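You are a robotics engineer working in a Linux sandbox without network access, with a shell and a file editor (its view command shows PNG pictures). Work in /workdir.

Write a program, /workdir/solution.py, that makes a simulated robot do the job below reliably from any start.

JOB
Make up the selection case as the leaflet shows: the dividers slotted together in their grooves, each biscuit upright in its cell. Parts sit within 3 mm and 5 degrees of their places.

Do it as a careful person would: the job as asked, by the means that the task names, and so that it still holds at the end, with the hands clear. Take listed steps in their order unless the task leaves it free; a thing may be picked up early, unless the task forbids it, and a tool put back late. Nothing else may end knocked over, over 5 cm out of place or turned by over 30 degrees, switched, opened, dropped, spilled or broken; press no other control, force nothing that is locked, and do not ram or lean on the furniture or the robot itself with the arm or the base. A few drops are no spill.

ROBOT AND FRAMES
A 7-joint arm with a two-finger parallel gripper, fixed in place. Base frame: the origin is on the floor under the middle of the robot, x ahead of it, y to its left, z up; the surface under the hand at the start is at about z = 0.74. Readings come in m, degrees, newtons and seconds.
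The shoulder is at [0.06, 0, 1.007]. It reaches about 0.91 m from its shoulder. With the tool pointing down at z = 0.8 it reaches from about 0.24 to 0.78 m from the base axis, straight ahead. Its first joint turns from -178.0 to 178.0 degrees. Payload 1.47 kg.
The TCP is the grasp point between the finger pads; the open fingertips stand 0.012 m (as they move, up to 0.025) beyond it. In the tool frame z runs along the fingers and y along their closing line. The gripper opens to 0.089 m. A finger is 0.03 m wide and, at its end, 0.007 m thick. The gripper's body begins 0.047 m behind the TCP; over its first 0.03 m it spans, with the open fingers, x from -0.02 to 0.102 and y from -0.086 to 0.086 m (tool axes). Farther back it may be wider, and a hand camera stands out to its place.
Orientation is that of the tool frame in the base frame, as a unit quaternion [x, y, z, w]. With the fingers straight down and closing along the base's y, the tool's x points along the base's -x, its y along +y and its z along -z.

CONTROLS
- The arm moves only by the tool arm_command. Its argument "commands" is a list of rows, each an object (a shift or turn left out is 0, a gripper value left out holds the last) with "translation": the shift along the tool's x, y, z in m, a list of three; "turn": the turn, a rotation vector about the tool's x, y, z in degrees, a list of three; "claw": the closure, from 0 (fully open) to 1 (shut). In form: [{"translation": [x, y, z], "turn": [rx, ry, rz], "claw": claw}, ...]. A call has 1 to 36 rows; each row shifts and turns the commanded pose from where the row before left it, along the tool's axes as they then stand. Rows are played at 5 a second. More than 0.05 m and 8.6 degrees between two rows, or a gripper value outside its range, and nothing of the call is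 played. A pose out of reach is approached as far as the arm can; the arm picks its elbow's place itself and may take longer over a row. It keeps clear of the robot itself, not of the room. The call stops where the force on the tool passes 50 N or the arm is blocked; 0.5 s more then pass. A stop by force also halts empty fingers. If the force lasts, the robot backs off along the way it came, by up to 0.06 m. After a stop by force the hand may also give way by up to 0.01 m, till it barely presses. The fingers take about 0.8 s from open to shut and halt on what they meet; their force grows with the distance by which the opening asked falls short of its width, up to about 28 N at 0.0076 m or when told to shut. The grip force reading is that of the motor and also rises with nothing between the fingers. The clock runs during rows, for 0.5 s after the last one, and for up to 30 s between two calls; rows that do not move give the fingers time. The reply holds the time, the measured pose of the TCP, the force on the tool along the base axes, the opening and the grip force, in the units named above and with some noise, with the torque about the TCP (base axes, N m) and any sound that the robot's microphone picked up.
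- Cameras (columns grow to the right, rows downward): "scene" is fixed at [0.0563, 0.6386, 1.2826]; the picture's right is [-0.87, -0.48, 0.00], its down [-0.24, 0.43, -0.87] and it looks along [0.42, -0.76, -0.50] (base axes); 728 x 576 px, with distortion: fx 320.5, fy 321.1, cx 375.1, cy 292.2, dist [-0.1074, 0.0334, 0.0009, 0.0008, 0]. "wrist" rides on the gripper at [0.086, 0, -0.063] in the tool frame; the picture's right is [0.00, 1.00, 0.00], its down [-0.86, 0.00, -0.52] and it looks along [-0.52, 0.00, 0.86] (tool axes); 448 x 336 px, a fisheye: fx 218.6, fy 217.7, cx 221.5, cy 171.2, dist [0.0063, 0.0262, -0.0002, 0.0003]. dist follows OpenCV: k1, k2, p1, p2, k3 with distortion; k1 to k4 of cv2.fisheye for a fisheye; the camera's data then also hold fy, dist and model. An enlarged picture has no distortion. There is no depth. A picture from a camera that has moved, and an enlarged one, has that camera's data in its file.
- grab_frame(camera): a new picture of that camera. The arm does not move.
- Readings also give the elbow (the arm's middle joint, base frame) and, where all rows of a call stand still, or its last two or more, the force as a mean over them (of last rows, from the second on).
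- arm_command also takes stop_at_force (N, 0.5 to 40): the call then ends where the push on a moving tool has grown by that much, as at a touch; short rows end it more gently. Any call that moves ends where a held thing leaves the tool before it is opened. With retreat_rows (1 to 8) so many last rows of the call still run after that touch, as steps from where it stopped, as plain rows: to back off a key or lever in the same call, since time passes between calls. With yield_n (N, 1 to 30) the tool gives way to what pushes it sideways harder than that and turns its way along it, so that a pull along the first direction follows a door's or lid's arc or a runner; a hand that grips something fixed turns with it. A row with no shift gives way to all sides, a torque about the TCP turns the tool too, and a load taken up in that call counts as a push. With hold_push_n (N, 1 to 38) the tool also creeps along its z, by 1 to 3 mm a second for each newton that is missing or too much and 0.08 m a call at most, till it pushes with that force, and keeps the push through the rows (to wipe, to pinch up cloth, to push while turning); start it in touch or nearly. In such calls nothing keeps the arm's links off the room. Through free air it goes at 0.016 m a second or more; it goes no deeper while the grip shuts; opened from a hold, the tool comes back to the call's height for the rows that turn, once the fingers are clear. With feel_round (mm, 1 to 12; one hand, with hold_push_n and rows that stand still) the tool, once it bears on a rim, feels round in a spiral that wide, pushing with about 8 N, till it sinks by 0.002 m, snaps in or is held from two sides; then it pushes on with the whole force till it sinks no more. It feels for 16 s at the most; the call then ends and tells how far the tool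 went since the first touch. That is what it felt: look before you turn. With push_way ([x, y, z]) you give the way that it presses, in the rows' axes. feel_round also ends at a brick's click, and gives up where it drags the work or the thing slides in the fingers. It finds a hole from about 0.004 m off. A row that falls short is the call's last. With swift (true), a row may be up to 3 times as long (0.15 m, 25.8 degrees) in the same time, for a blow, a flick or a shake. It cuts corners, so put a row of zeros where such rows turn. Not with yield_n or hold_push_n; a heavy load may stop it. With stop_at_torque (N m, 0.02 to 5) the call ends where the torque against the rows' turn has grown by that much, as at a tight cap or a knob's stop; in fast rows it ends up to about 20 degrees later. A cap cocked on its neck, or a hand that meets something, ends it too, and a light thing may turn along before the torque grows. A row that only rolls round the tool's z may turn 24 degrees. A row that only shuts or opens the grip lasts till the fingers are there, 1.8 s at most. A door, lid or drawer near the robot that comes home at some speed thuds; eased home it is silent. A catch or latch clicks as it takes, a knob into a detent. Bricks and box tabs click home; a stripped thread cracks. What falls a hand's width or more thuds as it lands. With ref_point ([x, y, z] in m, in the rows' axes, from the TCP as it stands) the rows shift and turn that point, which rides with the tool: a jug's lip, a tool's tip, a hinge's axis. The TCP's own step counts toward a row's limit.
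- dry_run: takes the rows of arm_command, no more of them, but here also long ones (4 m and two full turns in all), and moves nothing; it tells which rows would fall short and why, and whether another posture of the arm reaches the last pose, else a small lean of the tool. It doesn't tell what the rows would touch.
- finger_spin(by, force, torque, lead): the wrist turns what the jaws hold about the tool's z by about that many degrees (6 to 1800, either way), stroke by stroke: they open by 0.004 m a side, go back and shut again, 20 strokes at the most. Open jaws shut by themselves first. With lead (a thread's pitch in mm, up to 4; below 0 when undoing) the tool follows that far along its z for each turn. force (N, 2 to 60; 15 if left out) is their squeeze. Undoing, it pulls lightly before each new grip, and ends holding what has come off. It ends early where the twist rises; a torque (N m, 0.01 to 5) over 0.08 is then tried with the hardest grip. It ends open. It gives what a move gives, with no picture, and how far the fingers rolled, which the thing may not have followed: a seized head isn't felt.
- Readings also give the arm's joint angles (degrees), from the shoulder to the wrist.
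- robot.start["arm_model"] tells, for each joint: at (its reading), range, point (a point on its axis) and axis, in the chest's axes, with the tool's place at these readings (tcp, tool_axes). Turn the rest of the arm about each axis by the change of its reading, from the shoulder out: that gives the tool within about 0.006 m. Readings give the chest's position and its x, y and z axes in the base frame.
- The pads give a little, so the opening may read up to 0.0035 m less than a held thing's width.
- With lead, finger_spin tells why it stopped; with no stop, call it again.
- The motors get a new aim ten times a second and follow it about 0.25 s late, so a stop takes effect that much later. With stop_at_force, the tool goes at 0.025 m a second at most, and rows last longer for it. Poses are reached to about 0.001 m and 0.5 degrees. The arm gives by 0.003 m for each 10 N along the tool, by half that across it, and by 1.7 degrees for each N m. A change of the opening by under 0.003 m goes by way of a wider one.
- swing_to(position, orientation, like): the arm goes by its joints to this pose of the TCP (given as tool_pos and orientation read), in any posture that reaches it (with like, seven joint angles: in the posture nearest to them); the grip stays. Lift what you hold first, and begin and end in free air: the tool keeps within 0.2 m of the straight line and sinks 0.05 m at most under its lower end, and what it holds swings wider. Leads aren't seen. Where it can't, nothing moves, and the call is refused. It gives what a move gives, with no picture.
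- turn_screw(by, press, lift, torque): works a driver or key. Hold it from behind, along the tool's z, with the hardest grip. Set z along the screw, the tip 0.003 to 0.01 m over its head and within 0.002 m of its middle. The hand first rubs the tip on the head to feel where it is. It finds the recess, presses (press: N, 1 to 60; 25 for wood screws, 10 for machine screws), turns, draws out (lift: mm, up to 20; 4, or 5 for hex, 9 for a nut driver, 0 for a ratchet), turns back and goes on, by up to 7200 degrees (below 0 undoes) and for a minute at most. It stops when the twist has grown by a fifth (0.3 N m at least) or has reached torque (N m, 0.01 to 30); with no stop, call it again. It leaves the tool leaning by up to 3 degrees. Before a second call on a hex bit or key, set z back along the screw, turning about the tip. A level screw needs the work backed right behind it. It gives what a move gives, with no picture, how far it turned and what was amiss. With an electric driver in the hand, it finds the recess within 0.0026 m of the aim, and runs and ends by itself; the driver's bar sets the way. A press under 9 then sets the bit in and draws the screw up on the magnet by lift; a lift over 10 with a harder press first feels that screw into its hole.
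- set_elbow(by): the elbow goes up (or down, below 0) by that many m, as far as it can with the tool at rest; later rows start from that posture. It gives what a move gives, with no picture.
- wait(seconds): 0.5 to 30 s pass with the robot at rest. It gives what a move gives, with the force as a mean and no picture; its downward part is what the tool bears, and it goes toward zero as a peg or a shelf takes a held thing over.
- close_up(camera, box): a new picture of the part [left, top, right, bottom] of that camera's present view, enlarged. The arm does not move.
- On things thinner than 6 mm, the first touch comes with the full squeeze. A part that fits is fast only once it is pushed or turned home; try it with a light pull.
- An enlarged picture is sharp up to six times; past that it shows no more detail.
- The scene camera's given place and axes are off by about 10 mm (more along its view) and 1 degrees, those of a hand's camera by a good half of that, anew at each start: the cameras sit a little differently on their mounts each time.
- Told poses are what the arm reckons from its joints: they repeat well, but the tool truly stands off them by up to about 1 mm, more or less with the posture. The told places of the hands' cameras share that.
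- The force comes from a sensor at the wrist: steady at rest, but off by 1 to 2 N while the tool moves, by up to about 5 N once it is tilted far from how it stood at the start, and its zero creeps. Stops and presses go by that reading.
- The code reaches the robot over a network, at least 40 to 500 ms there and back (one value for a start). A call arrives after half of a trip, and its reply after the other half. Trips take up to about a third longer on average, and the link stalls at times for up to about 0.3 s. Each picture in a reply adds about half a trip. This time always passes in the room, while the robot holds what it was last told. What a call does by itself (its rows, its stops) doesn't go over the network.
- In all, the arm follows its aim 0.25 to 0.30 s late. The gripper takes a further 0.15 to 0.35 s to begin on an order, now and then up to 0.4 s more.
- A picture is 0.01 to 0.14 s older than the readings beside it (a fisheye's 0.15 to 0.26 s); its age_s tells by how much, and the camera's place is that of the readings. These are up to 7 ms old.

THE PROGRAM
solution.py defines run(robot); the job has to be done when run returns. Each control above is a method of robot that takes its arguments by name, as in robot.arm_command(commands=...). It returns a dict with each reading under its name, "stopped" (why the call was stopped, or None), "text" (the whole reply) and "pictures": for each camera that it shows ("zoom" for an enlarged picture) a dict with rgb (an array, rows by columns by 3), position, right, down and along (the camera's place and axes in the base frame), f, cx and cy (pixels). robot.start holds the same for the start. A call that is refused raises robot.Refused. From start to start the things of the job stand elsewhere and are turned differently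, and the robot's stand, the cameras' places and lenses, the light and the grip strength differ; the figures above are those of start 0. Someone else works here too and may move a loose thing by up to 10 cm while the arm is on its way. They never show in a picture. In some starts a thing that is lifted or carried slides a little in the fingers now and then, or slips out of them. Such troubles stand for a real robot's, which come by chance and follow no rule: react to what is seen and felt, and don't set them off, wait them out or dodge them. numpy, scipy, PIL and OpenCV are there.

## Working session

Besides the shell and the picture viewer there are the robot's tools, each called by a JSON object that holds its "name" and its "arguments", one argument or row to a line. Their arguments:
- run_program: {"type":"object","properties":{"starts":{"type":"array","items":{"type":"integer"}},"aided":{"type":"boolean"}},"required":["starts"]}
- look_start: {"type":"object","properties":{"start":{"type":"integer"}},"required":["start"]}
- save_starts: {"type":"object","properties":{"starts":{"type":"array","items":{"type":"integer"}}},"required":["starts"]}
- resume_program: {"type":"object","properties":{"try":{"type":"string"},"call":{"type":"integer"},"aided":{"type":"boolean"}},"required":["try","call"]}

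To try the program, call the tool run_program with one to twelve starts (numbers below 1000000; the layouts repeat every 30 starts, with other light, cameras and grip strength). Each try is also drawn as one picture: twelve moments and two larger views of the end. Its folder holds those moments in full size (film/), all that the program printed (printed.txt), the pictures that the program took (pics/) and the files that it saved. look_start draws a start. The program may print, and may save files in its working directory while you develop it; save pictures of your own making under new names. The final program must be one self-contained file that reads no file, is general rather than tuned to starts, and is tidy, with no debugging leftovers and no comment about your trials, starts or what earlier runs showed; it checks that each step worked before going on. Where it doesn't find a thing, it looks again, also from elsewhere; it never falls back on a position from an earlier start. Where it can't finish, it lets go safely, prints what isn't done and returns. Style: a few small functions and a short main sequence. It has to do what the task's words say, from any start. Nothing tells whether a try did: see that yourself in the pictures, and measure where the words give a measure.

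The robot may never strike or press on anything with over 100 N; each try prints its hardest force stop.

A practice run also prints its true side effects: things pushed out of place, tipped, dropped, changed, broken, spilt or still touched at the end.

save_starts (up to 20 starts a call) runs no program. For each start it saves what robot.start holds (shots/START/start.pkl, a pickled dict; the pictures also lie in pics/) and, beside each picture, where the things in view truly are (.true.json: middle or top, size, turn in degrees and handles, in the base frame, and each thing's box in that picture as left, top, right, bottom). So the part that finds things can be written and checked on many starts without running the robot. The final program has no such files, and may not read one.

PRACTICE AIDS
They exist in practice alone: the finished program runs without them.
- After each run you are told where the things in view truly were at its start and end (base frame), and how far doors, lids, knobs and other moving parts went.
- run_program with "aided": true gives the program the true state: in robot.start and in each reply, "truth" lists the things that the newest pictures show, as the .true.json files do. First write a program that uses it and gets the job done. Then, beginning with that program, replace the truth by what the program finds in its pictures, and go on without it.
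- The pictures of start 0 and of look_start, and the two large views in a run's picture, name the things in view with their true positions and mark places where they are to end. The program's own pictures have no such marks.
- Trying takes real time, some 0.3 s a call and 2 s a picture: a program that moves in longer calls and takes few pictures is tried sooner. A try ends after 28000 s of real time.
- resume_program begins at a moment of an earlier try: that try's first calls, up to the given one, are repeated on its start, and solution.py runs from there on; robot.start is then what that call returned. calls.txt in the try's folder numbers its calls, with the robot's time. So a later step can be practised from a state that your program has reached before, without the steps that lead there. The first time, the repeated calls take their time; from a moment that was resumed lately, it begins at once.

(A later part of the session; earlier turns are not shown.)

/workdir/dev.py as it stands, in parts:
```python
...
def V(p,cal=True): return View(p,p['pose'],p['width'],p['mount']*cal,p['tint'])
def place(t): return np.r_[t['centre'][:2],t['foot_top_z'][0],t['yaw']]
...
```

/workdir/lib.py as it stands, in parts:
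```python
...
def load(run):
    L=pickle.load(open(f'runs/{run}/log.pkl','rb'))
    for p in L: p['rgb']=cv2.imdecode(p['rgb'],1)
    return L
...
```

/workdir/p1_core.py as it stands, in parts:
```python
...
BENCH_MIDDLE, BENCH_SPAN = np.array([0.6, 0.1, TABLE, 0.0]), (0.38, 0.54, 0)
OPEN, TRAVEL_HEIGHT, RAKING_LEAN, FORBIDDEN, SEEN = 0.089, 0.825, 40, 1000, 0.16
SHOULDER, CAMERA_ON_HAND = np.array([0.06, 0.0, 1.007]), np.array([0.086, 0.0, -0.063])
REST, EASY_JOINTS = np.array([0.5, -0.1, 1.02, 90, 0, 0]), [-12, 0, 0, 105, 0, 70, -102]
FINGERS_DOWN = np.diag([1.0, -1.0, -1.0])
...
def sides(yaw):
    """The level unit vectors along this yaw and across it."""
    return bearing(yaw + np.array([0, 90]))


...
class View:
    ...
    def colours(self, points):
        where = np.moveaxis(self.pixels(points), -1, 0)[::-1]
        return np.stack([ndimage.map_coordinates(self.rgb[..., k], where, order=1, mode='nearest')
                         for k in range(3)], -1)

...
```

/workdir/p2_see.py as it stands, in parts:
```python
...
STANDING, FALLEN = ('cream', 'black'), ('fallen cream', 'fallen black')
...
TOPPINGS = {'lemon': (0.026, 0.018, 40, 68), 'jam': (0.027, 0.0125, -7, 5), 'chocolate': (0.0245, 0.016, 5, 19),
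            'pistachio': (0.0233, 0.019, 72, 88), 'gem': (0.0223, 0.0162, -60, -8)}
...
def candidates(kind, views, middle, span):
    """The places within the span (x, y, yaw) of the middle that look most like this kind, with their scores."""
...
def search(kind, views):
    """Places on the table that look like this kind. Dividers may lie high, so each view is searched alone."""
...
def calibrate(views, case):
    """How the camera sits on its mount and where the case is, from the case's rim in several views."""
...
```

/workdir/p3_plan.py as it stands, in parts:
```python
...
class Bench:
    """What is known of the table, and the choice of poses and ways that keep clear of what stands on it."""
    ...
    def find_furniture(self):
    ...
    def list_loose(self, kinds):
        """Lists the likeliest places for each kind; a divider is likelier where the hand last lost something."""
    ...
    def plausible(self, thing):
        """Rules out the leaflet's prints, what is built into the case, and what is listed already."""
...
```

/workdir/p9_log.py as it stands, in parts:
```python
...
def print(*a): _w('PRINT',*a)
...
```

{"name": "run_program", "arguments": {
  "starts": [20,21,22,23,24,25,26,27,28,29]
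}}

```text
start 20: the program ran to its end; ended at 614 s after 345 calls; force stops 0; side effects: none; picture: runs/041_start20/film.png
truly, at the start (base frame, m): selection case middle [0.662, 0.183, 0.755], turned -88.0 degrees; cream divider middle [0.528, 0.5, 0.76], turned -128.0 degrees; cream divider middle [0.56, 0.476, 0.76], turned -128.0 degrees; black divider middle [0.592, 0.452, 0.76], turned -128.0 degrees; black divider middle [0.624, 0.427, 0.76], turned -128.0 degrees; iced gem middle [0.377, 0.025, 0.754], turned 137.0 degrees; chocolate cup middle [0.461, 0.043, 0.754], turned -131.0 degrees; pistachio macaron middle [0.733, 0.001, 0.757], turned -144.0 degrees; jam drop middle [0.384, -0.096, 0.754], turned 1.0 degrees; lemon round middle [0.703, -0.189, 0.754], turned 54.0 degrees; jam drop middle [0.869, -0.067, 0.754], turned -75.0 degrees; pistachio macaron middle [0.608, -0.126, 0.757], turned 130.0 degrees; chocolate cup middle [0.567, 0.008, 0.757], turned -70.0 degrees; iced gem middle [0.66, 0.033, 0.757], turned -75.0 degrees; divider rack middle [0.576, 0.464, 0.748], turned -128.0 degrees; fuse cap middle [0.578, 0.611, 0.751], turned 90.0 degrees
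truly, at the end (base frame, m): selection case middle [0.662, 0.182, 0.755], turned -88.0 degrees; cream divider middle [0.63, 0.181, 0.758], turned -88.0 degrees; cream divider middle [0.693, 0.183, 0.758], turned -88.0 degrees; black divider middle [0.663, 0.151, 0.758], turned -178.0 degrees; black divider middle [0.661, 0.213, 0.758], turned -178.0 degrees; iced gem middle [0.726, 0.122, 0.759], turned 139.0 degrees; chocolate cup middle [0.724, 0.186, 0.759], turned -129.0 degrees; jam drop middle [0.659, 0.244, 0.759], turned 4.0 degrees; lemon round middle [0.662, 0.183, 0.759], turned 137.0 degrees; jam drop middle [0.664, 0.12, 0.759], turned -22.0 degrees; pistachio macaron middle [0.602, 0.117, 0.759], turned 131.0 degrees; chocolate cup middle [0.599, 0.179, 0.759], turned -69.0 degrees; iced gem middle [0.598, 0.242, 0.759], turned -74.0 degrees; baking tray middle [0.643, -0.052, 0.744], turned -90.0 degrees
The selection case is made up.

start 21: the program ran to its end; ended at 696 s after 432 calls; force stops 0; side effects: none; picture: runs/041_start21/film.png
truly, at the start (base frame, m): selection case middle [0.615, 0.259, 0.755], turned -97.0 degrees; cream divider middle [0.44, 0.54, 0.76], turned -123.0 degrees; cream divider middle [0.474, 0.519, 0.76], turned -123.0 degrees; black divider middle [0.508, 0.497, 0.76], turned -123.0 degrees; black divider middle [0.541, 0.475, 0.76], turned -123.0 degrees; iced gem middle [0.65, -0.045, 0.757], turned -174.0 degrees; chocolate cup middle [0.443, -0.08, 0.754], turned 141.0 degrees; pistachio macaron middle [0.593, -0.134, 0.754], turned 112.0 degrees; jam drop middle [0.577, -0.06, 0.757], turned 138.0 degrees; lemon round middle [0.588, 0.047, 0.757], turned 139.0 degrees;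 jam drop middle [0.393, 0.218, 0.754], turned -145.0 degrees; pistachio macaron middle [0.317, 0.153, 0.754], turned 92.0 degrees; chocolate cup middle [0.775, -0.136, 0.754], turned 91.0 degrees; iced gem middle [0.449, 0.312, 0.754], turned -124.0 degrees; baking tray middle [0.593, -0.002, 0.744], turned -90.0 degrees
truly, at the end (base frame, m): selection case middle [0.612, 0.259, 0.755], turned -97.0 degrees; cream divider middle [0.581, 0.263, 0.758], turned -97.0 degrees; cream divider middle [0.643, 0.255, 0.758], turned -97.0 degrees; black divider middle [0.616, 0.289, 0.758], turned 173.0 degrees; black divider middle [0.608, 0.228, 0.758], turned 173.0 degrees; iced gem middle [0.667, 0.19, 0.759], turned 178.0 degrees; chocolate cup middle [0.672, 0.251, 0.759], turned 136.0 degrees; pistachio macaron middle [0.542, 0.204, 0.759], turned 109.0 degrees; jam drop middle [0.604, 0.197, 0.759], turned 160.0 degrees; lemon round middle [0.611, 0.259, 0.759], turned 133.0 degrees; jam drop middle [0.619, 0.321, 0.759], turned -176.0 degrees; pistachio macaron middle [0.68, 0.314, 0.759], turned 85.0 degrees; chocolate cup middle [0.551, 0.267, 0.759], turned 45.0 degrees; iced gem middle [0.558, 0.329, 0.759], turned -131.0 degrees; baking tray middle [0.59, -0.005, 0.744], turned -91.0 degrees
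jam biscuit for place (-1, 0): stopped in row 10: the held thing left the tool; the commanded pose is now the measured one
jam biscuit for place (-1, 0): stopped in row 5: the held thing left the tool; the commanded pose is now the measured one
jam biscuit for place (1, 0): the fingers did not get hold of it
The selection case is made up.

start 22: the program ran to its end; ended at 584 s after 365 calls; force stops 0; side effects: none; picture: runs/041_start22/film.png
truly, at the start (base frame, m): selection case middle [0.635, 0.26, 0.755], turned -88.0 degrees; cream divider middle [0.506, 0.489, 0.76], turned -84.0 degrees; cream divider middle [0.546, 0.493, 0.76], turned -84.0 degrees; black divider middle [0.586, 0.497, 0.76], turned -84.0 degrees; black divider middle [0.626, 0.501, 0.76], turned -84.0 degrees; iced gem middle [0.688, 0.038, 0.757], turned 43.0 degrees; chocolate cup middle [0.379, 0.135, 0.754], turned 81.0 degrees; pistachio macaron middle [0.366, 0.027, 0.754], turned -42.0 degrees; jam drop middle [0.318, -0.058, 0.754], turned -156.0 degrees; lemon round middle [0.855, -0.044, 0.754], turned -12.0 degrees; jam drop middle [0.417, 0.301, 0.754], turned -3.0 degrees; pistachio macaron middle [0.585, 0.07, 0.757], turned 107.0 degrees; chocolate cup middle [0.568, -0.004, 0.757], turned -114.0 degrees; iced gem middle [0.437, 0.241, 0.754], turned 99.0 degrees; divider rack middle [0.566, 0.495, 0.748], turned -84.0 degrees; baking tray middle [0.593, -0.002, 0.744], turned -90.0 degrees
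truly, at the end (base frame, m): selection case middle [0.636, 0.26, 0.755], turned -88.0 degrees; cream divider middle [0.605, 0.26, 0.758], turned -88.0 degrees; cream divider middle [0.667, 0.261, 0.758], turned -88.0 degrees; black divider middle [0.637, 0.229, 0.758], turned -178.0 degrees; black divider middle [0.635, 0.291, 0.758], turned -178.0 degrees; iced gem middle [0.7, 0.2, 0.759], turned 44.0 degrees; chocolate cup middle [0.698, 0.262, 0.759], turned 81.0 degrees; pistachio macaron middle [0.697, 0.323, 0.759], turned 38.0 degrees; jam drop middle [0.636, 0.322, 0.759], turned -153.0 degrees; lemon round middle [0.636, 0.259, 0.759], turned 68.0 degrees; jam drop middle [0.638, 0.196, 0.759], turned -2.0 degrees; pistachio macaron middle [0.577, 0.196, 0.759], turned 106.0 degrees; chocolate cup middle [0.574, 0.258, 0.759], turned -113.0 degrees; iced gem middle [0.573, 0.319, 0.759], turned 101.0 degrees; baking tray middle [0.593, -0.002, 0.744], turned -90.0 degrees
lemon biscuit for place (0, 0): the fingers did not get hold of it
The selection case is made up.

start 23: the program ran to its end; ended at 753 s after 456 calls; force stops 0; side effects: none; picture: runs/041_start23/film.png
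truly, at the start (base frame, m): selection case middle [0.611, 0.159, 0.755], turned -94.0 degrees; cream divider middle [0.478, 0.407, 0.76], turned -107.0 degrees; cream divider middle [0.516, 0.395, 0.76], turned -107.0 degrees; black divider middle [0.555, 0.383, 0.76], turned -107.0 degrees; black divider middle [0.593, 0.372, 0.76], turned -107.0 degrees; iced gem middle [0.594, -0.101, 0.757], turned 66.0 degrees; chocolate cup middle [0.435, 0.196, 0.754], turned -37.0 degrees; pistachio macaron middle [0.405, -0.073, 0.754], turned 57.0 degrees; jam drop middle [0.646, -0.169, 0.757], turned -44.0 degrees; lemon round middle [0.308, -0.033, 0.754], turned -157.0 degrees; jam drop middle [0.839, -0.062, 0.754], turned 121.0 degrees; pistachio macaron middle [0.401, 0.097, 0.754], turned 32.0 degrees; chocolate cup middle [0.757, -0.205, 0.754], turned -140.0 degrees; iced gem middle [0.429, -0.149, 0.754], turned 64.0 degrees; divider rack middle [0.536, 0.389, 0.748], turned -107.0 degrees
truly, at the end (base frame, m): selection case middle [0.612, 0.159, 0.755], turned -94.0 degrees; cream divider middle [0.58, 0.161, 0.758], turned -94.0 degrees; cream divider middle [0.643, 0.157, 0.758], turned -94.0 degrees; black divider middle [0.613, 0.19, 0.758], turned 176.0 degrees; black divider middle [0.609, 0.128, 0.758], turned 177.0 degrees; chocolate cup middle [0.551, 0.163, 0.759], turned -39.0 degrees; pistachio macaron middle [0.677, 0.217, 0.759], turned 53.0 degrees; jam drop middle [0.609, 0.097, 0.759], turned -47.0 degrees; lemon round middle [0.611, 0.159, 0.759], turned -160.0 degrees; pistachio macaron middle [0.545, 0.102, 0.759], turned 29.0 degrees; chocolate cup middle [0.672, 0.156, 0.759], turned -83.0 degrees; iced gem middle [0.67,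 0.093, 0.759], turned 60.0 degrees; baking tray middle [0.593, -0.102, 0.744], turned -90.0 degrees
black divider for place (0.5, 0): stopped in row 7: the held thing left the tool; the commanded pose is now the measured one
black divider for place (-0.5, 0): the arm fell short of its aim
The selection case is made up.

start 24: the program ran to its end; ended at 561 s after 331 calls; force stops 0; side effects: none; picture: runs/041_start24/film.png
truly, at the start (base frame, m): selection case middle [0.606, 0.156, 0.755], turned -91.0 degrees; cream divider middle [0.556, 0.406, 0.76], turned -90.0 degrees; cream divider middle [0.596, 0.406, 0.76], turned -90.0 degrees; black divider middle [0.636, 0.406, 0.76], turned -90.0 degrees; black divider middle [0.676, 0.407, 0.76], turned -90.0 degrees; iced gem middle [0.553, -0.017, 0.757], turned -157.0 degrees; chocolate cup middle [0.63, -0.163, 0.757], turned -17.0 degrees; pistachio macaron middle [0.357, -0.107, 0.754], turned -45.0 degrees; jam drop middle [0.826, -0.2, 0.754], turned -32.0 degrees; lemon round middle [0.633, -0.25, 0.754], turned 67.0 degrees; jam drop middle [0.518, -0.118, 0.757], turned -167.0 degrees; pistachio macaron middle [0.327, 0.0, 0.754], turned 21.0 degrees; chocolate cup middle [0.396, 0.136, 0.754], turned 104.0 degrees; iced gem middle [0.753, -0.136, 0.754], turned 84.0 degrees; baking tray middle [0.593, -0.102, 0.744], turned -90.0 degrees
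truly, at the end (base frame, m): selection case middle [0.607, 0.157, 0.755], turned -91.0 degrees; cream divider middle [0.576, 0.157, 0.758], turned -91.0 degrees; cream divider middle [0.639, 0.156, 0.758], turned -91.0 degrees; black divider middle [0.607, 0.125, 0.758], turned -1.0 degrees; black divider middle [0.608, 0.187, 0.758], turned 179.0 degrees; iced gem middle [0.547, 0.219, 0.759], turned -159.0 degrees; chocolate cup middle [0.545, 0.158, 0.759], turned -15.0 degrees; pistachio macaron middle [0.671, 0.218, 0.759], turned -46.0 degrees; jam drop middle [0.607, 0.094, 0.759], turned -81.0 degrees; lemon round middle [0.607, 0.157, 0.759], turned 66.0 degrees; jam drop middle [0.609, 0.219, 0.759], turned -168.0 degrees; pistachio macaron middle [0.545, 0.095, 0.759], turned 20.0 degrees; chocolate cup middle [0.67, 0.156, 0.759], turned 102.0 degrees; iced gem middle [0.668, 0.093, 0.759], turned 81.0 degrees; baking tray middle [0.593, -0.102, 0.744], turned -90.0 degrees
The selection case is made up.

start 25: the program ran to its end; ended at 656 s after 349 calls; force stops 0; side effects: none; picture: runs/041_start25/film.png
truly, at the start (base frame, m): selection case middle [0.558, 0.155, 0.755], turned 79.0 degrees; cream divider middle [0.412, 0.389, 0.76], turned -83.0 degrees; cream divider middle [0.452, 0.394, 0.76], turned -83.0 degrees; black divider middle [0.492, 0.399, 0.76], turned -83.0 degrees; black divider middle [0.531, 0.404, 0.76], turned -83.0 degrees; iced gem middle [0.822, -0.093, 0.754], turned 61.0 degrees; chocolate cup middle [0.619, -0.033, 0.757], turned 82.0 degrees; pistachio macaron middle [0.381, -0.109, 0.754], turned 65.0 degrees; jam drop middle [0.688, -0.033, 0.757], turned -17.0 degrees;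 lemon round middle [0.522, -0.183, 0.757], turned -168.0 degrees; jam drop middle [0.424, -0.011, 0.754], turned 157.0 degrees; pistachio macaron middle [0.656, -0.169, 0.757], turned 66.0 degrees; chocolate cup middle [0.52, -0.102, 0.757], turned -11.0 degrees; iced gem middle [0.665, -0.101, 0.757], turned 88.0 degrees; baking tray middle [0.593, -0.102, 0.744], turned -90.0 degrees
truly, at the end (base frame, m): selection case middle [0.557, 0.155, 0.755], turned 79.0 degrees; cream divider middle [0.526, 0.161, 0.758], turned -101.0 degrees; cream divider middle [0.587, 0.149, 0.758], turned -101.0 degrees; black divider middle [0.563, 0.185, 0.758], turned -11.0 degrees; black divider middle [0.551, 0.124, 0.758], turned -11.0 degrees; iced gem middle [0.607, 0.083, 0.759], turned 118.0 degrees; chocolate cup middle [0.496, 0.167, 0.759], turned 70.0 degrees; pistachio macaron middle [0.63, 0.204, 0.759], turned 53.0 degrees; jam drop middle [0.545, 0.094, 0.759], turned -25.0 degrees; lemon round middle [0.557, 0.155, 0.759], turned -179.0 degrees; jam drop middle [0.568, 0.216, 0.759], turned 146.0 degrees; pistachio macaron middle [0.485, 0.106, 0.759], turned 66.0 degrees; chocolate cup middle [0.618, 0.144, 0.759], turned -22.0 degrees; iced gem middle [0.507, 0.227, 0.759], turned 88.0 degrees; baking tray middle [0.593, -0.102, 0.744], turned -90.0 degrees
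The selection case is made up.

start 26: the program ran to its end; ended at 181 s after 84 calls; force stops 0; side effects: none; picture: runs/041_start26/film.png
truly, at the start (base frame, m): selection case middle [0.65, 0.018, 0.755], turned -89.0 degrees; cream divider middle [0.588, 0.242, 0.76], turned -83.0 degrees; cream divider middle [0.628, 0.246, 0.76], turned -83.0 degrees; black divider middle [0.667, 0.251, 0.76], turned -83.0 degrees; black divider middle [0.707, 0.256, 0.76], turned -83.0 degrees; iced gem middle [0.674, -0.172, 0.757], turned -78.0 degrees; chocolate cup middle [0.411, 0.039, 0.754], turned 117.0 degrees; pistachio macaron middle [0.572, -0.203, 0.757], turned 143.0 degrees; jam drop middle [0.411, -0.177, 0.754], turned 151.0 degrees; lemon round middle [0.682, -0.256, 0.757], turned 59.0 degrees; jam drop middle [0.431, -0.307, 0.754], turned -104.0 degrees; pistachio macaron middle [0.816, -0.283, 0.754], turned -163.0 degrees; chocolate cup middle [0.57, -0.285, 0.757], turned 58.0 degrees; iced gem middle [0.47, -0.059, 0.754], turned 15.0 degrees; divider rack middle [0.648, 0.249, 0.748], turned -83.0 degrees; fuse cap middle [0.578, 0.411, 0.751], turned 90.0 degrees
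truly, at the end (base frame, m): selection case middle [0.65, 0.018, 0.755], turned -89.0 degrees; cream divider middle [0.588, 0.242, 0.76], turned -83.0 degrees; cream divider middle [0.628, 0.246, 0.76], turned -83.0 degrees; black divider middle [0.667, 0.251, 0.76], turned -83.0 degrees; black divider middle [0.707, 0.256, 0.76], turned -83.0 degrees; iced gem middle [0.674, -0.172, 0.757], turned -78.0 degrees; chocolate cup middle [0.411, 0.039, 0.754], turned 117.0 degrees; pistachio macaron middle [0.572, -0.203, 0.757], turned 143.0 degrees; jam drop middle [0.411, -0.177, 0.754], turned 151.0 degrees; lemon round middle [0.682, -0.256, 0.757], turned 59.0 degrees; jam drop middle [0.431, -0.307, 0.754], turned -104.0 degrees; pistachio macaron middle [0.816, -0.283, 0.754], turned -163.0 degrees; chocolate cup middle [0.57, -0.285, 0.757], turned 58.0 degrees; iced gem middle [0.47, -0.059, 0.754], turned 15.0 degrees; baking tray middle [0.643, -0.252, 0.744], turned -90.0 degrees; selection leaflet middle [0.879, 0.059, 0.873], turned -89.0 degrees
cream divider for place (0, 0.5): it is not to be found within reach
Stopped: the biscuits cannot go in without the dividers
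Not done: cream divider for place (0, 0.5), cream divider for place (0, -0.5), black divider for place (0.5, 0), black divider for place (-0.5, 0), lemon biscuit for place (0, 0), jam biscuit for place (-1, 0), jam biscuit for place (1, 0), chocolate biscuit for place (0, 1), chocolate biscuit for place (0, -1), pistachio biscuit for place (-1, 1), pistachio biscuit for place (1, -1), gem biscuit for place (1, 1), gem biscuit for place (-1, -1)

start 27: the program ran to its end; ended at 525 s after 334 calls; force stops 0; side effects: none; picture: runs/041_start27/film.png
truly, at the start (base frame, m): selection case middle [0.618, 0.185, 0.755], turned -87.0 degrees; cream divider middle [0.484, 0.444, 0.76], turned -96.0 degrees; cream divider middle [0.524, 0.44, 0.76], turned -96.0 degrees; black divider middle [0.564, 0.436, 0.76], turned -96.0 degrees; black divider middle [0.604, 0.433, 0.76], turned -96.0 degrees; iced gem middle [0.609, -0.05, 0.757], turned -28.0 degrees; chocolate cup middle [0.516, -0.024, 0.757], turned -64.0 degrees; pistachio macaron middle [0.352, -0.127, 0.754], turned -171.0 degrees; jam drop middle [0.341, 0.129, 0.754], turned 37.0 degrees; lemon round middle [0.766, -0.069, 0.754], turned 74.0 degrees; jam drop middle [0.463, 0.214, 0.754], turned -65.0 degrees; pistachio macaron middle [0.433, 0.048, 0.754], turned -12.0 degrees; chocolate cup middle [0.66, -0.125, 0.757], turned -133.0 degrees; iced gem middle [0.677, -0.039, 0.757], turned 165.0 degrees; baking tray middle [0.593, -0.052, 0.744], turned -90.0 degrees
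truly, at the end (base frame, m): selection case middle [0.617, 0.185, 0.755], turned -87.0 degrees; cream divider middle [0.586, 0.183, 0.758], turned -87.0 degrees; cream divider middle [0.649, 0.186, 0.758], turned -87.0 degrees; black divider middle [0.619, 0.154, 0.758], turned -177.0 degrees; black divider middle [0.616, 0.215, 0.758], turned -177.0 degrees; iced gem middle [0.554, 0.243, 0.759], turned -26.0 degrees; chocolate cup middle [0.68, 0.188, 0.759], turned -60.0 degrees; pistachio macaron middle [0.676, 0.25, 0.759], turned -167.0 degrees; jam drop middle [0.62, 0.122, 0.759], turned 38.0 degrees; lemon round middle [0.618, 0.184, 0.759], turned 148.0 degrees; jam drop middle [0.614, 0.247, 0.759], turned -61.0 degrees; pistachio macaron middle [0.558, 0.12, 0.759], turned -9.0 degrees; chocolate cup middle [0.555, 0.183, 0.759], turned -130.0 degrees; iced gem middle [0.681, 0.125, 0.759], turned 170.0 degrees; baking tray middle [0.593, -0.052, 0.744], turned -90.0 degrees
The selection case is made up.

start 28: the program ran to its end; ended at 502 s after 331 calls; force stops 0; side effects: none; picture: runs/041_start28/film.png
truly, at the start (base frame, m): selection case middle [0.587, 0.155, 0.755], turned -81.0 degrees; cream divider middle [0.461, 0.419, 0.76], turned -93.0 degrees; cream divider middle [0.501, 0.417, 0.76], turned -93.0 degrees; black divider middle [0.541, 0.415, 0.76], turned -93.0 degrees; black divider middle [0.581, 0.413, 0.76], turned -93.0 degrees; iced gem middle [0.777, -0.124, 0.754], turned -173.0 degrees; chocolate cup middle [0.622, -0.046, 0.757], turned 161.0 degrees; pistachio macaron middle [0.767, -0.228, 0.754], turned -73.0 degrees; jam drop middle [0.402, -0.156, 0.754], turned -52.0 degrees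; lemon round middle [0.528, -0.18, 0.757], turned -26.0 degrees; jam drop middle [0.421, 0.174, 0.754], turned 147.0 degrees; pistachio macaron middle [0.371, 0.053, 0.754], turned 158.0 degrees; chocolate cup middle [0.531, -0.09, 0.757], turned -12.0 degrees; iced gem middle [0.657, -0.151, 0.757], turned 98.0 degrees; divider rack middle [0.521, 0.416, 0.748], turned -93.0 degrees
truly, at the end (base frame, m): selection case middle [0.589, 0.155, 0.755], turned -81.0 degrees; cream divider middle [0.559, 0.15, 0.758], turned -81.0 degrees; cream divider middle [0.62, 0.16, 0.758], turned -81.0 degrees; black divider middle [0.584, 0.185, 0.758], turned -171.0 degrees; black divider middle [0.594, 0.125, 0.758], turned -171.0 degrees; iced gem middle [0.519, 0.209, 0.759], turned 127.0 degrees; chocolate cup middle [0.528, 0.146, 0.759], turned 171.0 degrees; pistachio macaron middle [0.537, 0.084, 0.759], turned -4.0 degrees; jam drop middle [0.58, 0.216, 0.759], turned -47.0 degrees; lemon round middle [0.59, 0.154, 0.759], turned 49.0 degrees; jam drop middle [0.599, 0.093, 0.759], turned 155.0 degrees; pistachio macaron middle [0.642, 0.225, 0.759], turned 166.0 degrees; chocolate cup middle [0.652, 0.164, 0.759], turned -3.0 degrees; iced gem middle [0.66, 0.103, 0.759], turned 108.0 degrees; baking tray middle [0.604, -0.092, 0.744], turned -91.0 degrees
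The selection case is made up.

start 29: the program ran to its end; ended at 510 s after 333 calls; force stops 0; side effects: none; picture: runs/041_start29/film.png
truly, at the start (base frame, m): selection case middle [0.609, 0.113, 0.755], turned -94.0 degrees; cream divider middle [0.554, 0.348, 0.76], turned -85.0 degrees; cream divider middle [0.594, 0.351, 0.76], turned -85.0 degrees; black divider middle [0.634, 0.355, 0.76], turned -85.0 degrees; black divider middle [0.674, 0.358, 0.76], turned -85.0 degrees; iced gem middle [0.675, -0.067, 0.757], turned 84.0 degrees; chocolate cup middle [0.775, -0.235, 0.754], turned 151.0 degrees; pistachio macaron middle [0.626, -0.285, 0.754], turned -2.0 degrees; jam drop middle [0.37, -0.133, 0.754], turned -56.0 degrees; lemon round middle [0.704, -0.288, 0.754], turned -100.0 degrees; jam drop middle [0.524, -0.126, 0.757], turned 73.0 degrees; pistachio macaron middle [0.651, -0.21, 0.757], turned 178.0 degrees; chocolate cup middle [0.367, 0.058, 0.754], turned -66.0 degrees; iced gem middle [0.595, -0.089, 0.757], turned 89.0 degrees; fuse cap middle [0.528, 0.511, 0.751], turned 90.0 degrees; palm grip middle [0.468, 0.571, 0.753], turned 90.0 degrees
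truly, at the end (base frame, m): selection case middle [0.608, 0.113, 0.755], turned -94.0 degrees; cream divider middle [0.577, 0.115, 0.758], turned -94.0 degrees; cream divider middle [0.64, 0.111, 0.758], turned -95.0 degrees; black divider middle [0.611, 0.144, 0.758], turned -4.0 degrees; black divider middle [0.606, 0.082, 0.758], turned -5.0 degrees; iced gem middle [0.665, 0.047, 0.759], turned 77.0 degrees; chocolate cup middle [0.546, 0.118, 0.759], turned 76.0 degrees; pistachio macaron middle [0.542, 0.056, 0.759], turned -6.0 degrees; jam drop middle [0.602, 0.051, 0.759], turned -61.0 degrees; lemon round middle [0.609, 0.113, 0.759], turned -105.0 degrees; jam drop middle [0.613, 0.176, 0.759], turned 70.0 degrees; pistachio macaron middle [0.675, 0.169, 0.759], turned 172.0 degrees; chocolate cup middle [0.67, 0.108, 0.759], turned -70.0 degrees; iced gem middle [0.551, 0.18, 0.759], turned 77.0 degrees; baking tray middle [0.593, -0.152, 0.744], turned -90.0 degrees; selection leaflet middle [0.855, 0.059, 0.873], turned -90.0 degrees
The selection case is made up.
```

```bash
cd /workdir && ls runs/041_start26/pics | head -30 | tr '\n' ' '; cat runs/041_start26/pics/$(ls runs/041_start26/pics | grep wrist.json | sed -n 3p) | cut -c1-600; echo; python3 - <<'E'
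import glob,cv2,numpy as np
F=sorted(glob.glob('/workdir/runs/041_start26/pics/*wrist.png')); print(len(F))
ims=[cv2.imread(f) for f in F[1:10]]
cv2.imwrite('/tmp/a.png',np.vstack([np.hstack(ims[i:i+3]) for i in (0,3,6)]))
ims=[cv2.imread(f) for s in (20,23) for f in sorted(glob.glob(f'/workdir/runs/041_start{s}/pics/*wrist.png'))[-2:]]
cv2.imwrite('/tmp/b.png',np.vstack([np.hstack(ims[i:i+2]) for i in (0,2)]))
E
```

```text
000_scene.json 000_scene.png 000_wrist.json 000_wrist.png 004_wrist.json 004_wrist.png 006_wrist.json 006_wrist.png 009_wrist.json 009_wrist.png 011_wrist.json 011_wrist.png 014_wrist.json 014_wrist.png 017_wrist.json 017_wrist.png 021_wrist.json 021_wrist.png 024_wrist.json 024_wrist.png 026_wrist.json 026_wrist.png 029_wrist.json 029_wrist.png 031_wrist.json 031_wrist.png 034_wrist.json 034_wrist.png 036_wrist.json 036_wrist.png {"position": [0.6003, 0.0182, 1.1052], "right": [1.0, -0.001, 0.001], "down": [-0.0012, -0.9616, 0.2747], "along": [0.0007, -0.2747, -0.9616], "f": 218.6, "cx": 221.5, "cy": 171.2, "fy": 217.7, "dist": [0.0063, 0.0262, -0.0002, 0.0003], "model": "fisheye", "age_s": 0.183}

39
```

View /tmp/a.png

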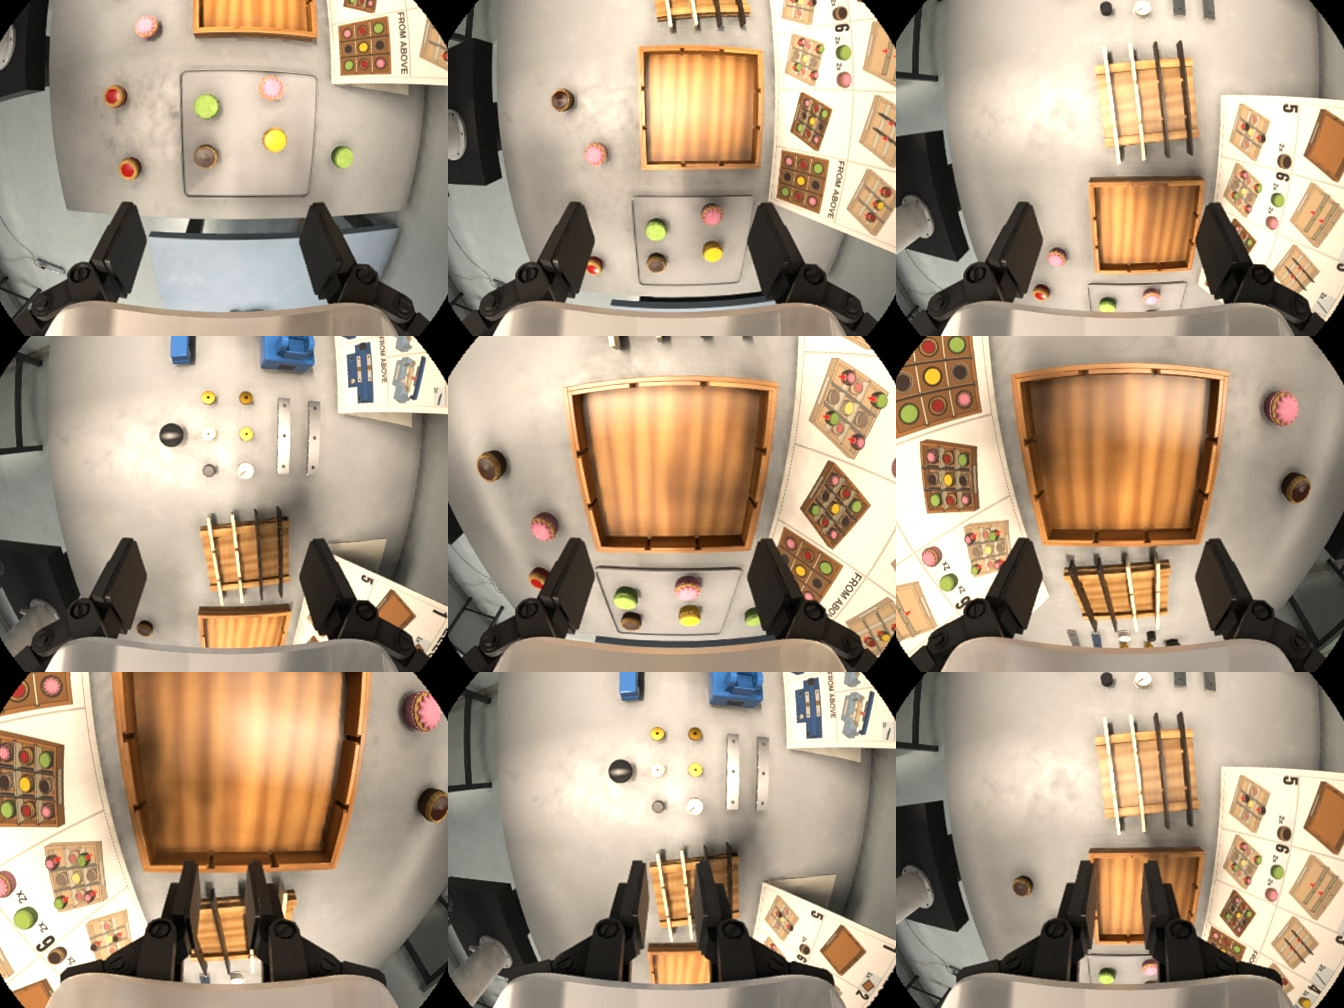

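View /tmp/b.png

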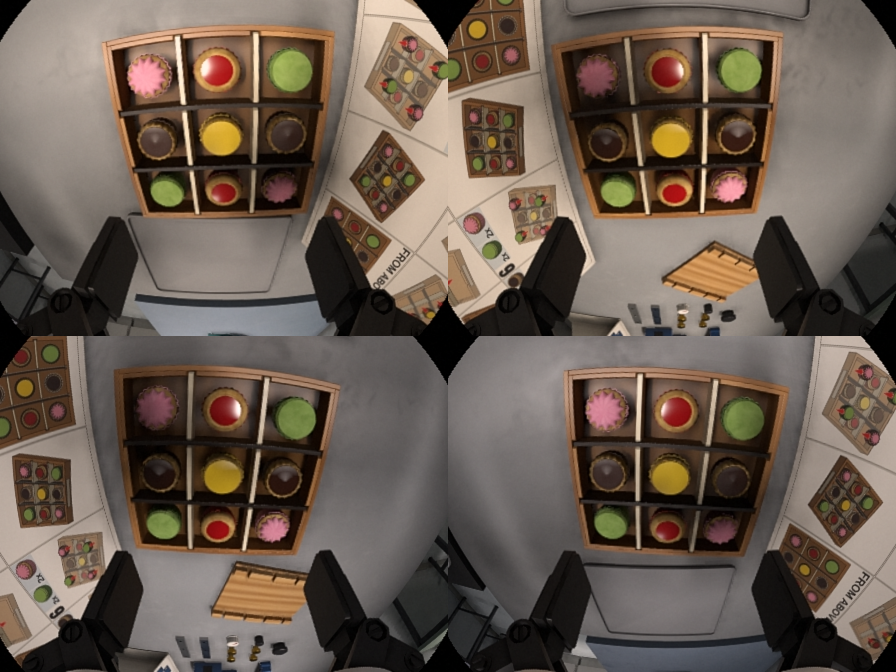

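```bash
cd /workdir && cat >> dev.py <<'E'
def pics(run,width=OPEN):
    """The wrist pictures of a run without a log, as log entries."""
    import glob,json
    out=[]; C=np.array([[0,1,0],[-0.857,0,-0.515],[-0.515,0,0.857]]).T
    for f in sorted(glob.glob(f'runs/{run}/pics/*wrist.png'),key=lambda f:int(f.split('/')[-1].split('_')[0]))[1:]:
        p=json.load(open(f[:-3]+'json')); p['rgb']=cv2.imread(f)[...,::-1].copy()
        T=Rotation.from_matrix(np.stack([p[k] for k in ('right','down','along')],1)@C.T)
        h,r,pi=(T*Rotation.from_matrix(FINGERS_DOWN)).as_euler('ZXY',degrees=True)
        p.update(pose=np.r_[p['position']-T.apply(CAMERA_ON_HAND),h,-pi,r],width=width,mount=np.zeros(6),tint=np.ones(3)); out.append(p)
    rgb=np.concatenate([p['rgb'][20:200,60:330].reshape(-1,3) for p in out[:4]])+1.0
    for p in out: p['tint']=np.median(rgb/rgb[:,1:2],axis=0)
    return out
E
cat > t_26.py <<'E'
from dev import *
L=pics('041_start26'); print(L[0]['tint'])
class A: pose=REST; opening=0.04
b=Bench(A); b.views=[V(p) for p in L[:4]]; b.find_furniture(); m,c=calibrate([V(p) for p in L[:6]],b.case); print(m*1e3,c)
for p in L: p['mount']=m
b.views=[V(p) for p in L[:4]]
for k in STANDING:
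    for t in sorted(search(k,b.views),key=lambda t:-t.score)[:8]: print(k,t.place*[1e3,1e3,1e3,1],round(t.score,2),b.plausible(t))
b.list_loose(list(TOPPINGS)); print([(t.kind,*(t.place[:2]*1e3).round(),round(t.score,2)) for t in b.loose])
v=b.views[2]; pl=np.array([0.628,0.246,0.772,-83])
for a in (-0.085,-0.04,0.01,0.05,0.085):
    print(a,v.colours(pl[:3]+np.array([[a,x] for x in (-0.01,-0.005,0,0.005,0.01)])@sides(pl[3])).round().astype(int).tolist())
E
python3 t_26.py
```

```text
[1.08 1.   0.9 ]
[ 0.53  8.53 -3.97  1.31 -9.15 -0.89] [ 0.65  0.02  0.74 90.86]
cream [668.    65.08 748.   -90.  ] 0.35 False
cream [ 872.   -134.07  748.     10.  ] 0.33 False
cream [598.    91.48 748.   -90.  ] 0.31 False
cream [662.   -80.07 748.     0.  ] 0.26 False
cream [640.    33.08 748.    88.  ] 0.26 False
cream [580.   306.22 748.   -86.  ] 0.25 True
cream [694.    73.08 748.    84.  ] 0.25 False
cream [658.   307.48 748.     4.  ] 0.24 True
black [704.   255.48 748.   -82.  ] 0.64 False
black [666.   251.48 748.   -82.  ] 0.58 False
black [ 534.   -250.07  748.     90.  ] 0.47 True
black [564.    29.08 748.    90.  ] 0.41 False
black [ 636.   -350.07  748.      0.  ] 0.4 True
black [652.   -94.07 748.     0.  ] 0.39 False
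black [ 636.   -128.92  748.      0.  ] 0.35 False
black [ 648.   -146.07  748.      0.  ] 0.35 False
[('lemon', np.float64(680.0), np.float64(-254.0), np.float64(0.53)), ('lemon', np.float64(642.0), np.float64(301.0), np.float64(0.2)), ('lemon', np.float64(604.0), np.float64(296.0), np.float64(0.19)), ('jam', np.float64(432.0), np.float64(-305.0), np.float64(0.59)), ('jam', np.float64(412.0), np.float64(-176.0), np.float64(0.57)), ('chocolate', np.float64(570.0), np.float64(-284.0), np.float64(0.47)), ('pistachio', np.float64(572.0), np.float64(-203.0), np.float64(0.58)), ('pistachio', np.float64(814.0), np.float64(-282.0), np.float64(0.53))]
-0.085 [[221, 221, 220], [216, 218, 211], [236, 236, 236], [177, 177, 171], [198, 197, 196]]
-0.04 [[236, 199, 152], [229, 196, 154], [236, 236, 236], [141, 114, 86], [233, 187, 138]]
0.01 [[233, 220, 182], [229, 215, 177], [236, 236, 236], [159, 135, 113], [230, 188, 150]]
0.05 [[205, 164, 119], [181, 144, 101], [236, 236, 236], [152, 118, 82], [162, 118, 76]]
0.085 [[170, 169, 166], [168, 164, 155], [236, 236, 236], [110, 107, 98], [132, 131, 128]]
```

```bash
cd /workdir && cat >> t_26.py <<'E'
print(b.leaflet)
for t in itertools.islice(candidates('leaflet',b.views,BENCH_MIDDLE,(*BENCH_SPAN[:2],24)),5): print(t)
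E
python3 t_26.py | tail -6; ls shots | wc -l
```

```text
[ 0.24  0.07  0.74 -1.5 ]
Thing(kind='leaflet', place=array([0.79, 0.06, 0.74, 1.5 ]), score=np.float64(0.44052383303642273))
Thing(kind='leaflet', place=array([ 0.23,  0.07,  0.74, -1.5 ]), score=np.float64(0.43679168820381165))
Thing(kind='leaflet', place=array([ 0.23,  0.04,  0.74, -1.5 ]), score=np.float64(0.40401947498321533))
Thing(kind='leaflet', place=array([ 0.23,  0.1 ,  0.74, -1.5 ]), score=np.float64(0.38531631231307983))
Thing(kind='leaflet', place=array([0.79, 0.03, 0.74, 1.5 ]), score=np.float64(0.3736909031867981))
20
```

{"name": "save_starts", "arguments": {
  "starts": [26,300,301,302,303,304,305,306,307,308,309,310,311,312,313,314,315,316,317,318]
}}

```text
shots/26: start.pkl, pics/000_scene.true.json, pics/000_wrist.true.json
shots/300: start.pkl, pics/000_scene.true.json, pics/000_wrist.true.json
shots/301: start.pkl, pics/000_scene.true.json, pics/000_wrist.true.json
shots/302: start.pkl, pics/000_scene.true.json, pics/000_wrist.true.json
shots/303: start.pkl, pics/000_scene.true.json, pics/000_wrist.true.json
shots/304: start.pkl, pics/000_scene.true.json, pics/000_wrist.true.json
shots/305: start.pkl, pics/000_scene.true.json, pics/000_wrist.true.json
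shots/306: start.pkl, pics/000_scene.true.json, pics/000_wrist.true.json
shots/307: start.pkl, pics/000_scene.true.json, pics/000_wrist.true.json
shots/308: start.pkl, pics/000_scene.true.json, pics/000_wrist.true.json
shots/309: start.pkl, pics/000_scene.true.json, pics/000_wrist.true.json
shots/310: start.pkl, pics/000_scene.true.json, pics/000_wrist.true.json
shots/311: start.pkl, pics/000_scene.true.json, pics/000_wrist.true.json
shots/312: start.pkl, pics/000_scene.true.json, pics/000_wrist.true.json
shots/313: start.pkl, pics/000_scene.true.json, pics/000_wrist.true.json
shots/314: start.pkl, pics/000_scene.true.json, pics/000_wrist.true.json
shots/315: start.pkl, pics/000_scene.true.json, pics/000_wrist.true.json
shots/316: start.pkl, pics/000_scene.true.json, pics/000_wrist.true.json
shots/317: start.pkl, pics/000_scene.true.json, pics/000_wrist.true.json
shots/318: start.pkl, pics/000_scene.true.json, pics/000_wrist.true.json
```

{"name": "save_starts", "arguments": {
  "starts": [319,320,321,322,323,324,325,326,327,328,329,330,331,332,333,334,335,336,337,338]
}}

```text
shots/319: start.pkl, pics/000_scene.true.json, pics/000_wrist.true.json
shots/320: start.pkl, pics/000_scene.true.json, pics/000_wrist.true.json
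shots/321: start.pkl, pics/000_scene.true.json, pics/000_wrist.true.json
shots/322: start.pkl, pics/000_scene.true.json, pics/000_wrist.true.json
shots/323: start.pkl, pics/000_scene.true.json, pics/000_wrist.true.json
shots/324: start.pkl, pics/000_scene.true.json, pics/000_wrist.true.json
shots/325: start.pkl, pics/000_scene.true.json, pics/000_wrist.true.json
shots/326: start.pkl, pics/000_scene.true.json, pics/000_wrist.true.json
shots/327: start.pkl, pics/000_scene.true.json, pics/000_wrist.true.json
shots/328: start.pkl, pics/000_scene.true.json, pics/000_wrist.true.json
shots/329: start.pkl, pics/000_scene.true.json, pics/000_wrist.true.json
shots/330: start.pkl, pics/000_scene.true.json, pics/000_wrist.true.json
shots/331: start.pkl, pics/000_scene.true.json, pics/000_wrist.true.json
shots/332: start.pkl, pics/000_scene.true.json, pics/000_wrist.true.json
shots/333: start.pkl, pics/000_scene.true.json, pics/000_wrist.true.json
shots/334: start.pkl, pics/000_scene.true.json, pics/000_wrist.true.json
shots/335: start.pkl, pics/000_scene.true.json, pics/000_wrist.true.json
shots/336: start.pkl, pics/000_scene.true.json, pics/000_wrist.true.json
shots/337: start.pkl, pics/000_scene.true.json, pics/000_wrist.true.json
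shots/338: start.pkl, pics/000_scene.true.json, pics/000_wrist.true.json
```

{"name": "save_starts", "arguments": {
  "starts": [339,340,341,342,343,344,345,346,347,348,349,350,351,352,353,354,355,356,357,358]
}}

```text
shots/339: start.pkl, pics/000_scene.true.json, pics/000_wrist.true.json
shots/340: start.pkl, pics/000_scene.true.json, pics/000_wrist.true.json
shots/341: start.pkl, pics/000_scene.true.json, pics/000_wrist.true.json
shots/342: start.pkl, pics/000_scene.true.json, pics/000_wrist.true.json
shots/343: start.pkl, pics/000_scene.true.json, pics/000_wrist.true.json
shots/344: start.pkl, pics/000_scene.true.json, pics/000_wrist.true.json
shots/345: start.pkl, pics/000_scene.true.json, pics/000_wrist.true.json
shots/346: start.pkl, pics/000_scene.true.json, pics/000_wrist.true.json
shots/347: start.pkl, pics/000_scene.true.json, pics/000_wrist.true.json
shots/348: start.pkl, pics/000_scene.true.json, pics/000_wrist.true.json
shots/349: start.pkl, pics/000_scene.true.json, pics/000_wrist.true.json
shots/350: start.pkl, pics/000_scene.true.json, pics/000_wrist.true.json
shots/351: start.pkl, pics/000_scene.true.json, pics/000_wrist.true.json
shots/352: start.pkl, pics/000_scene.true.json, pics/000_wrist.true.json
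shots/353: start.pkl, pics/000_scene.true.json, pics/000_wrist.true.json
shots/354: start.pkl, pics/000_scene.true.json, pics/000_wrist.true.json
shots/355: start.pkl, pics/000_scene.true.json, pics/000_wrist.true.json
shots/356: start.pkl, pics/000_scene.true.json, pics/000_wrist.true.json
shots/357: start.pkl, pics/000_scene.true.json, pics/000_wrist.true.json
shots/358: start.pkl, pics/000_scene.true.json, pics/000_wrist.true.json
```

{"name": "save_starts", "arguments": {
  "starts": [359,360,361,362,363,364,365,366,367,368,369,370,371,372,373,374,375,376,377,378]
}}

```text
shots/359: start.pkl, pics/000_scene.true.json, pics/000_wrist.true.json
shots/360: start.pkl, pics/000_scene.true.json, pics/000_wrist.true.json
shots/361: start.pkl, pics/000_scene.true.json, pics/000_wrist.true.json
shots/362: start.pkl, pics/000_scene.true.json, pics/000_wrist.true.json
shots/363: start.pkl, pics/000_scene.true.json, pics/000_wrist.true.json
shots/364: start.pkl, pics/000_scene.true.json, pics/000_wrist.true.json
shots/365: start.pkl, pics/000_scene.true.json, pics/000_wrist.true.json
shots/366: start.pkl, pics/000_scene.true.json, pics/000_wrist.true.json
shots/367: start.pkl, pics/000_scene.true.json, pics/000_wrist.true.json
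shots/368: start.pkl, pics/000_scene.true.json, pics/000_wrist.true.json
shots/369: start.pkl, pics/000_scene.true.json, pics/000_wrist.true.json
shots/370: start.pkl, pics/000_scene.true.json, pics/000_wrist.true.json
shots/371: start.pkl, pics/000_scene.true.json, pics/000_wrist.true.json
shots/372: start.pkl, pics/000_scene.true.json, pics/000_wrist.true.json
shots/373: start.pkl, pics/000_scene.true.json, pics/000_wrist.true.json
shots/374: start.pkl, pics/000_scene.true.json, pics/000_wrist.true.json
shots/375: start.pkl, pics/000_scene.true.json, pics/000_wrist.true.json
shots/376: start.pkl, pics/000_scene.true.json, pics/000_wrist.true.json
shots/377: start.pkl, pics/000_scene.true.json, pics/000_wrist.true.json
shots/378: start.pkl, pics/000_scene.true.json, pics/000_wrist.true.json
```

{"name": "save_starts", "arguments": {
  "starts": [379,380,381,382,383,384,385,386,387,388,389,390,391,392,393,394,395,396,397,398]
}}

```text
shots/379: start.pkl, pics/000_scene.true.json, pics/000_wrist.true.json
shots/380: start.pkl, pics/000_scene.true.json, pics/000_wrist.true.json
shots/381: start.pkl, pics/000_scene.true.json, pics/000_wrist.true.json
shots/382: start.pkl, pics/000_scene.true.json, pics/000_wrist.true.json
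shots/383: start.pkl, pics/000_scene.true.json, pics/000_wrist.true.json
shots/384: start.pkl, pics/000_scene.true.json, pics/000_wrist.true.json
shots/385: start.pkl, pics/000_scene.true.json, pics/000_wrist.true.json
shots/386: start.pkl, pics/000_scene.true.json, pics/000_wrist.true.json
shots/387: start.pkl, pics/000_scene.true.json, pics/000_wrist.true.json
shots/388: start.pkl, pics/000_scene.true.json, pics/000_wrist.true.json
shots/389: start.pkl, pics/000_scene.true.json, pics/000_wrist.true.json
shots/390: start.pkl, pics/000_scene.true.json, pics/000_wrist.true.json
shots/391: start.pkl, pics/000_scene.true.json, pics/000_wrist.true.json
shots/392: start.pkl, pics/000_scene.true.json, pics/000_wrist.true.json
shots/393: start.pkl, pics/000_scene.true.json, pics/000_wrist.true.json
shots/394: start.pkl, pics/000_scene.true.json, pics/000_wrist.true.json
shots/395: start.pkl, pics/000_scene.true.json, pics/000_wrist.true.json
shots/396: start.pkl, pics/000_scene.true.json, pics/000_wrist.true.json
shots/397: start.pkl, pics/000_scene.true.json, pics/000_wrist.true.json
shots/398: start.pkl, pics/000_scene.true.json, pics/000_wrist.true.json
```

{"name": "save_starts", "arguments": {
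  "starts": [399,400,401,402,403,404,405,406,407,408,409,410,411,412,413,414,415,416,417,418]
}}

```text
shots/399: start.pkl, pics/000_scene.true.json, pics/000_wrist.true.json
shots/400: start.pkl, pics/000_scene.true.json, pics/000_wrist.true.json
shots/401: start.pkl, pics/000_scene.true.json, pics/000_wrist.true.json
shots/402: start.pkl, pics/000_scene.true.json, pics/000_wrist.true.json
shots/403: start.pkl, pics/000_scene.true.json, pics/000_wrist.true.json
shots/404: start.pkl, pics/000_scene.true.json, pics/000_wrist.true.json
shots/405: start.pkl, pics/000_scene.true.json, pics/000_wrist.true.json
shots/406: start.pkl, pics/000_scene.true.json, pics/000_wrist.true.json
shots/407: start.pkl, pics/000_scene.true.json, pics/000_wrist.true.json
shots/408: start.pkl, pics/000_scene.true.json, pics/000_wrist.true.json
shots/409: start.pkl, pics/000_scene.true.json, pics/000_wrist.true.json
shots/410: start.pkl, pics/000_scene.true.json, pics/000_wrist.true.json
shots/411: start.pkl, pics/000_scene.true.json, pics/000_wrist.true.json
shots/412: start.pkl, pics/000_scene.true.json, pics/000_wrist.true.json
shots/413: start.pkl, pics/000_scene.true.json, pics/000_wrist.true.json
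shots/414: start.pkl, pics/000_scene.true.json, pics/000_wrist.true.json
shots/415: start.pkl, pics/000_scene.true.json, pics/000_wrist.true.json
shots/416: start.pkl, pics/000_scene.true.json, pics/000_wrist.true.json
shots/417: start.pkl, pics/000_scene.true.json, pics/000_wrist.true.json
shots/418: start.pkl, pics/000_scene.true.json, pics/000_wrist.true.json
```

{"name": "save_starts", "arguments": {
  "starts": [419,420,421,422,423,424,425,426,427,428,429,430,431,432,433,434,435,436,437,438]
}}

```text
shots/419: start.pkl, pics/000_scene.true.json, pics/000_wrist.true.json
shots/420: start.pkl, pics/000_scene.true.json, pics/000_wrist.true.json
shots/421: start.pkl, pics/000_scene.true.json, pics/000_wrist.true.json
shots/422: start.pkl, pics/000_scene.true.json, pics/000_wrist.true.json
shots/423: start.pkl, pics/000_scene.true.json, pics/000_wrist.true.json
shots/424: start.pkl, pics/000_scene.true.json, pics/000_wrist.true.json
shots/425: start.pkl, pics/000_scene.true.json, pics/000_wrist.true.json
shots/426: start.pkl, pics/000_scene.true.json, pics/000_wrist.true.json
shots/427: start.pkl, pics/000_scene.true.json, pics/000_wrist.true.json
shots/428: start.pkl, pics/000_scene.true.json, pics/000_wrist.true.json
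shots/429: start.pkl, pics/000_scene.true.json, pics/000_wrist.true.json
shots/430: start.pkl, pics/000_scene.true.json, pics/000_wrist.true.json
shots/431: start.pkl, pics/000_scene.true.json, pics/000_wrist.true.json
shots/432: start.pkl, pics/000_scene.true.json, pics/000_wrist.true.json
shots/433: start.pkl, pics/000_scene.true.json, pics/000_wrist.true.json
shots/434: start.pkl, pics/000_scene.true.json, pics/000_wrist.true.json
shots/435: start.pkl, pics/000_scene.true.json, pics/000_wrist.true.json
shots/436: start.pkl, pics/000_scene.true.json, pics/000_wrist.true.json
shots/437: start.pkl, pics/000_scene.true.json, pics/000_wrist.true.json
shots/438: start.pkl, pics/000_scene.true.json, pics/000_wrist.true.json
```

{"name": "save_starts", "arguments": {
  "starts": [439,440,441,442,443,444,445,446,447,448,449,450,451,452,453,454,455,456,457,458]
}}

```text
shots/439: start.pkl, pics/000_scene.true.json, pics/000_wrist.true.json
shots/440: start.pkl, pics/000_scene.true.json, pics/000_wrist.true.json
shots/441: start.pkl, pics/000_scene.true.json, pics/000_wrist.true.json
shots/442: start.pkl, pics/000_scene.true.json, pics/000_wrist.true.json
shots/443: start.pkl, pics/000_scene.true.json, pics/000_wrist.true.json
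shots/444: start.pkl, pics/000_scene.true.json, pics/000_wrist.true.json
shots/445: start.pkl, pics/000_scene.true.json, pics/000_wrist.true.json
shots/446: start.pkl, pics/000_scene.true.json, pics/000_wrist.true.json
shots/447: start.pkl, pics/000_scene.true.json, pics/000_wrist.true.json
shots/448: start.pkl, pics/000_scene.true.json, pics/000_wrist.true.json
shots/449: start.pkl, pics/000_scene.true.json, pics/000_wrist.true.json
shots/450: start.pkl, pics/000_scene.true.json, pics/000_wrist.true.json
shots/451: start.pkl, pics/000_scene.true.json, pics/000_wrist.true.json
shots/452: start.pkl, pics/000_scene.true.json, pics/000_wrist.true.json
shots/453: start.pkl, pics/000_scene.true.json, pics/000_wrist.true.json
shots/454: start.pkl, pics/000_scene.true.json, pics/000_wrist.true.json
shots/455: start.pkl, pics/000_scene.true.json, pics/000_wrist.true.json
shots/456: start.pkl, pics/000_scene.true.json, pics/000_wrist.true.json
shots/457: start.pkl, pics/000_scene.true.json, pics/000_wrist.true.json
shots/458: start.pkl, pics/000_scene.true.json, pics/000_wrist.true.json
```

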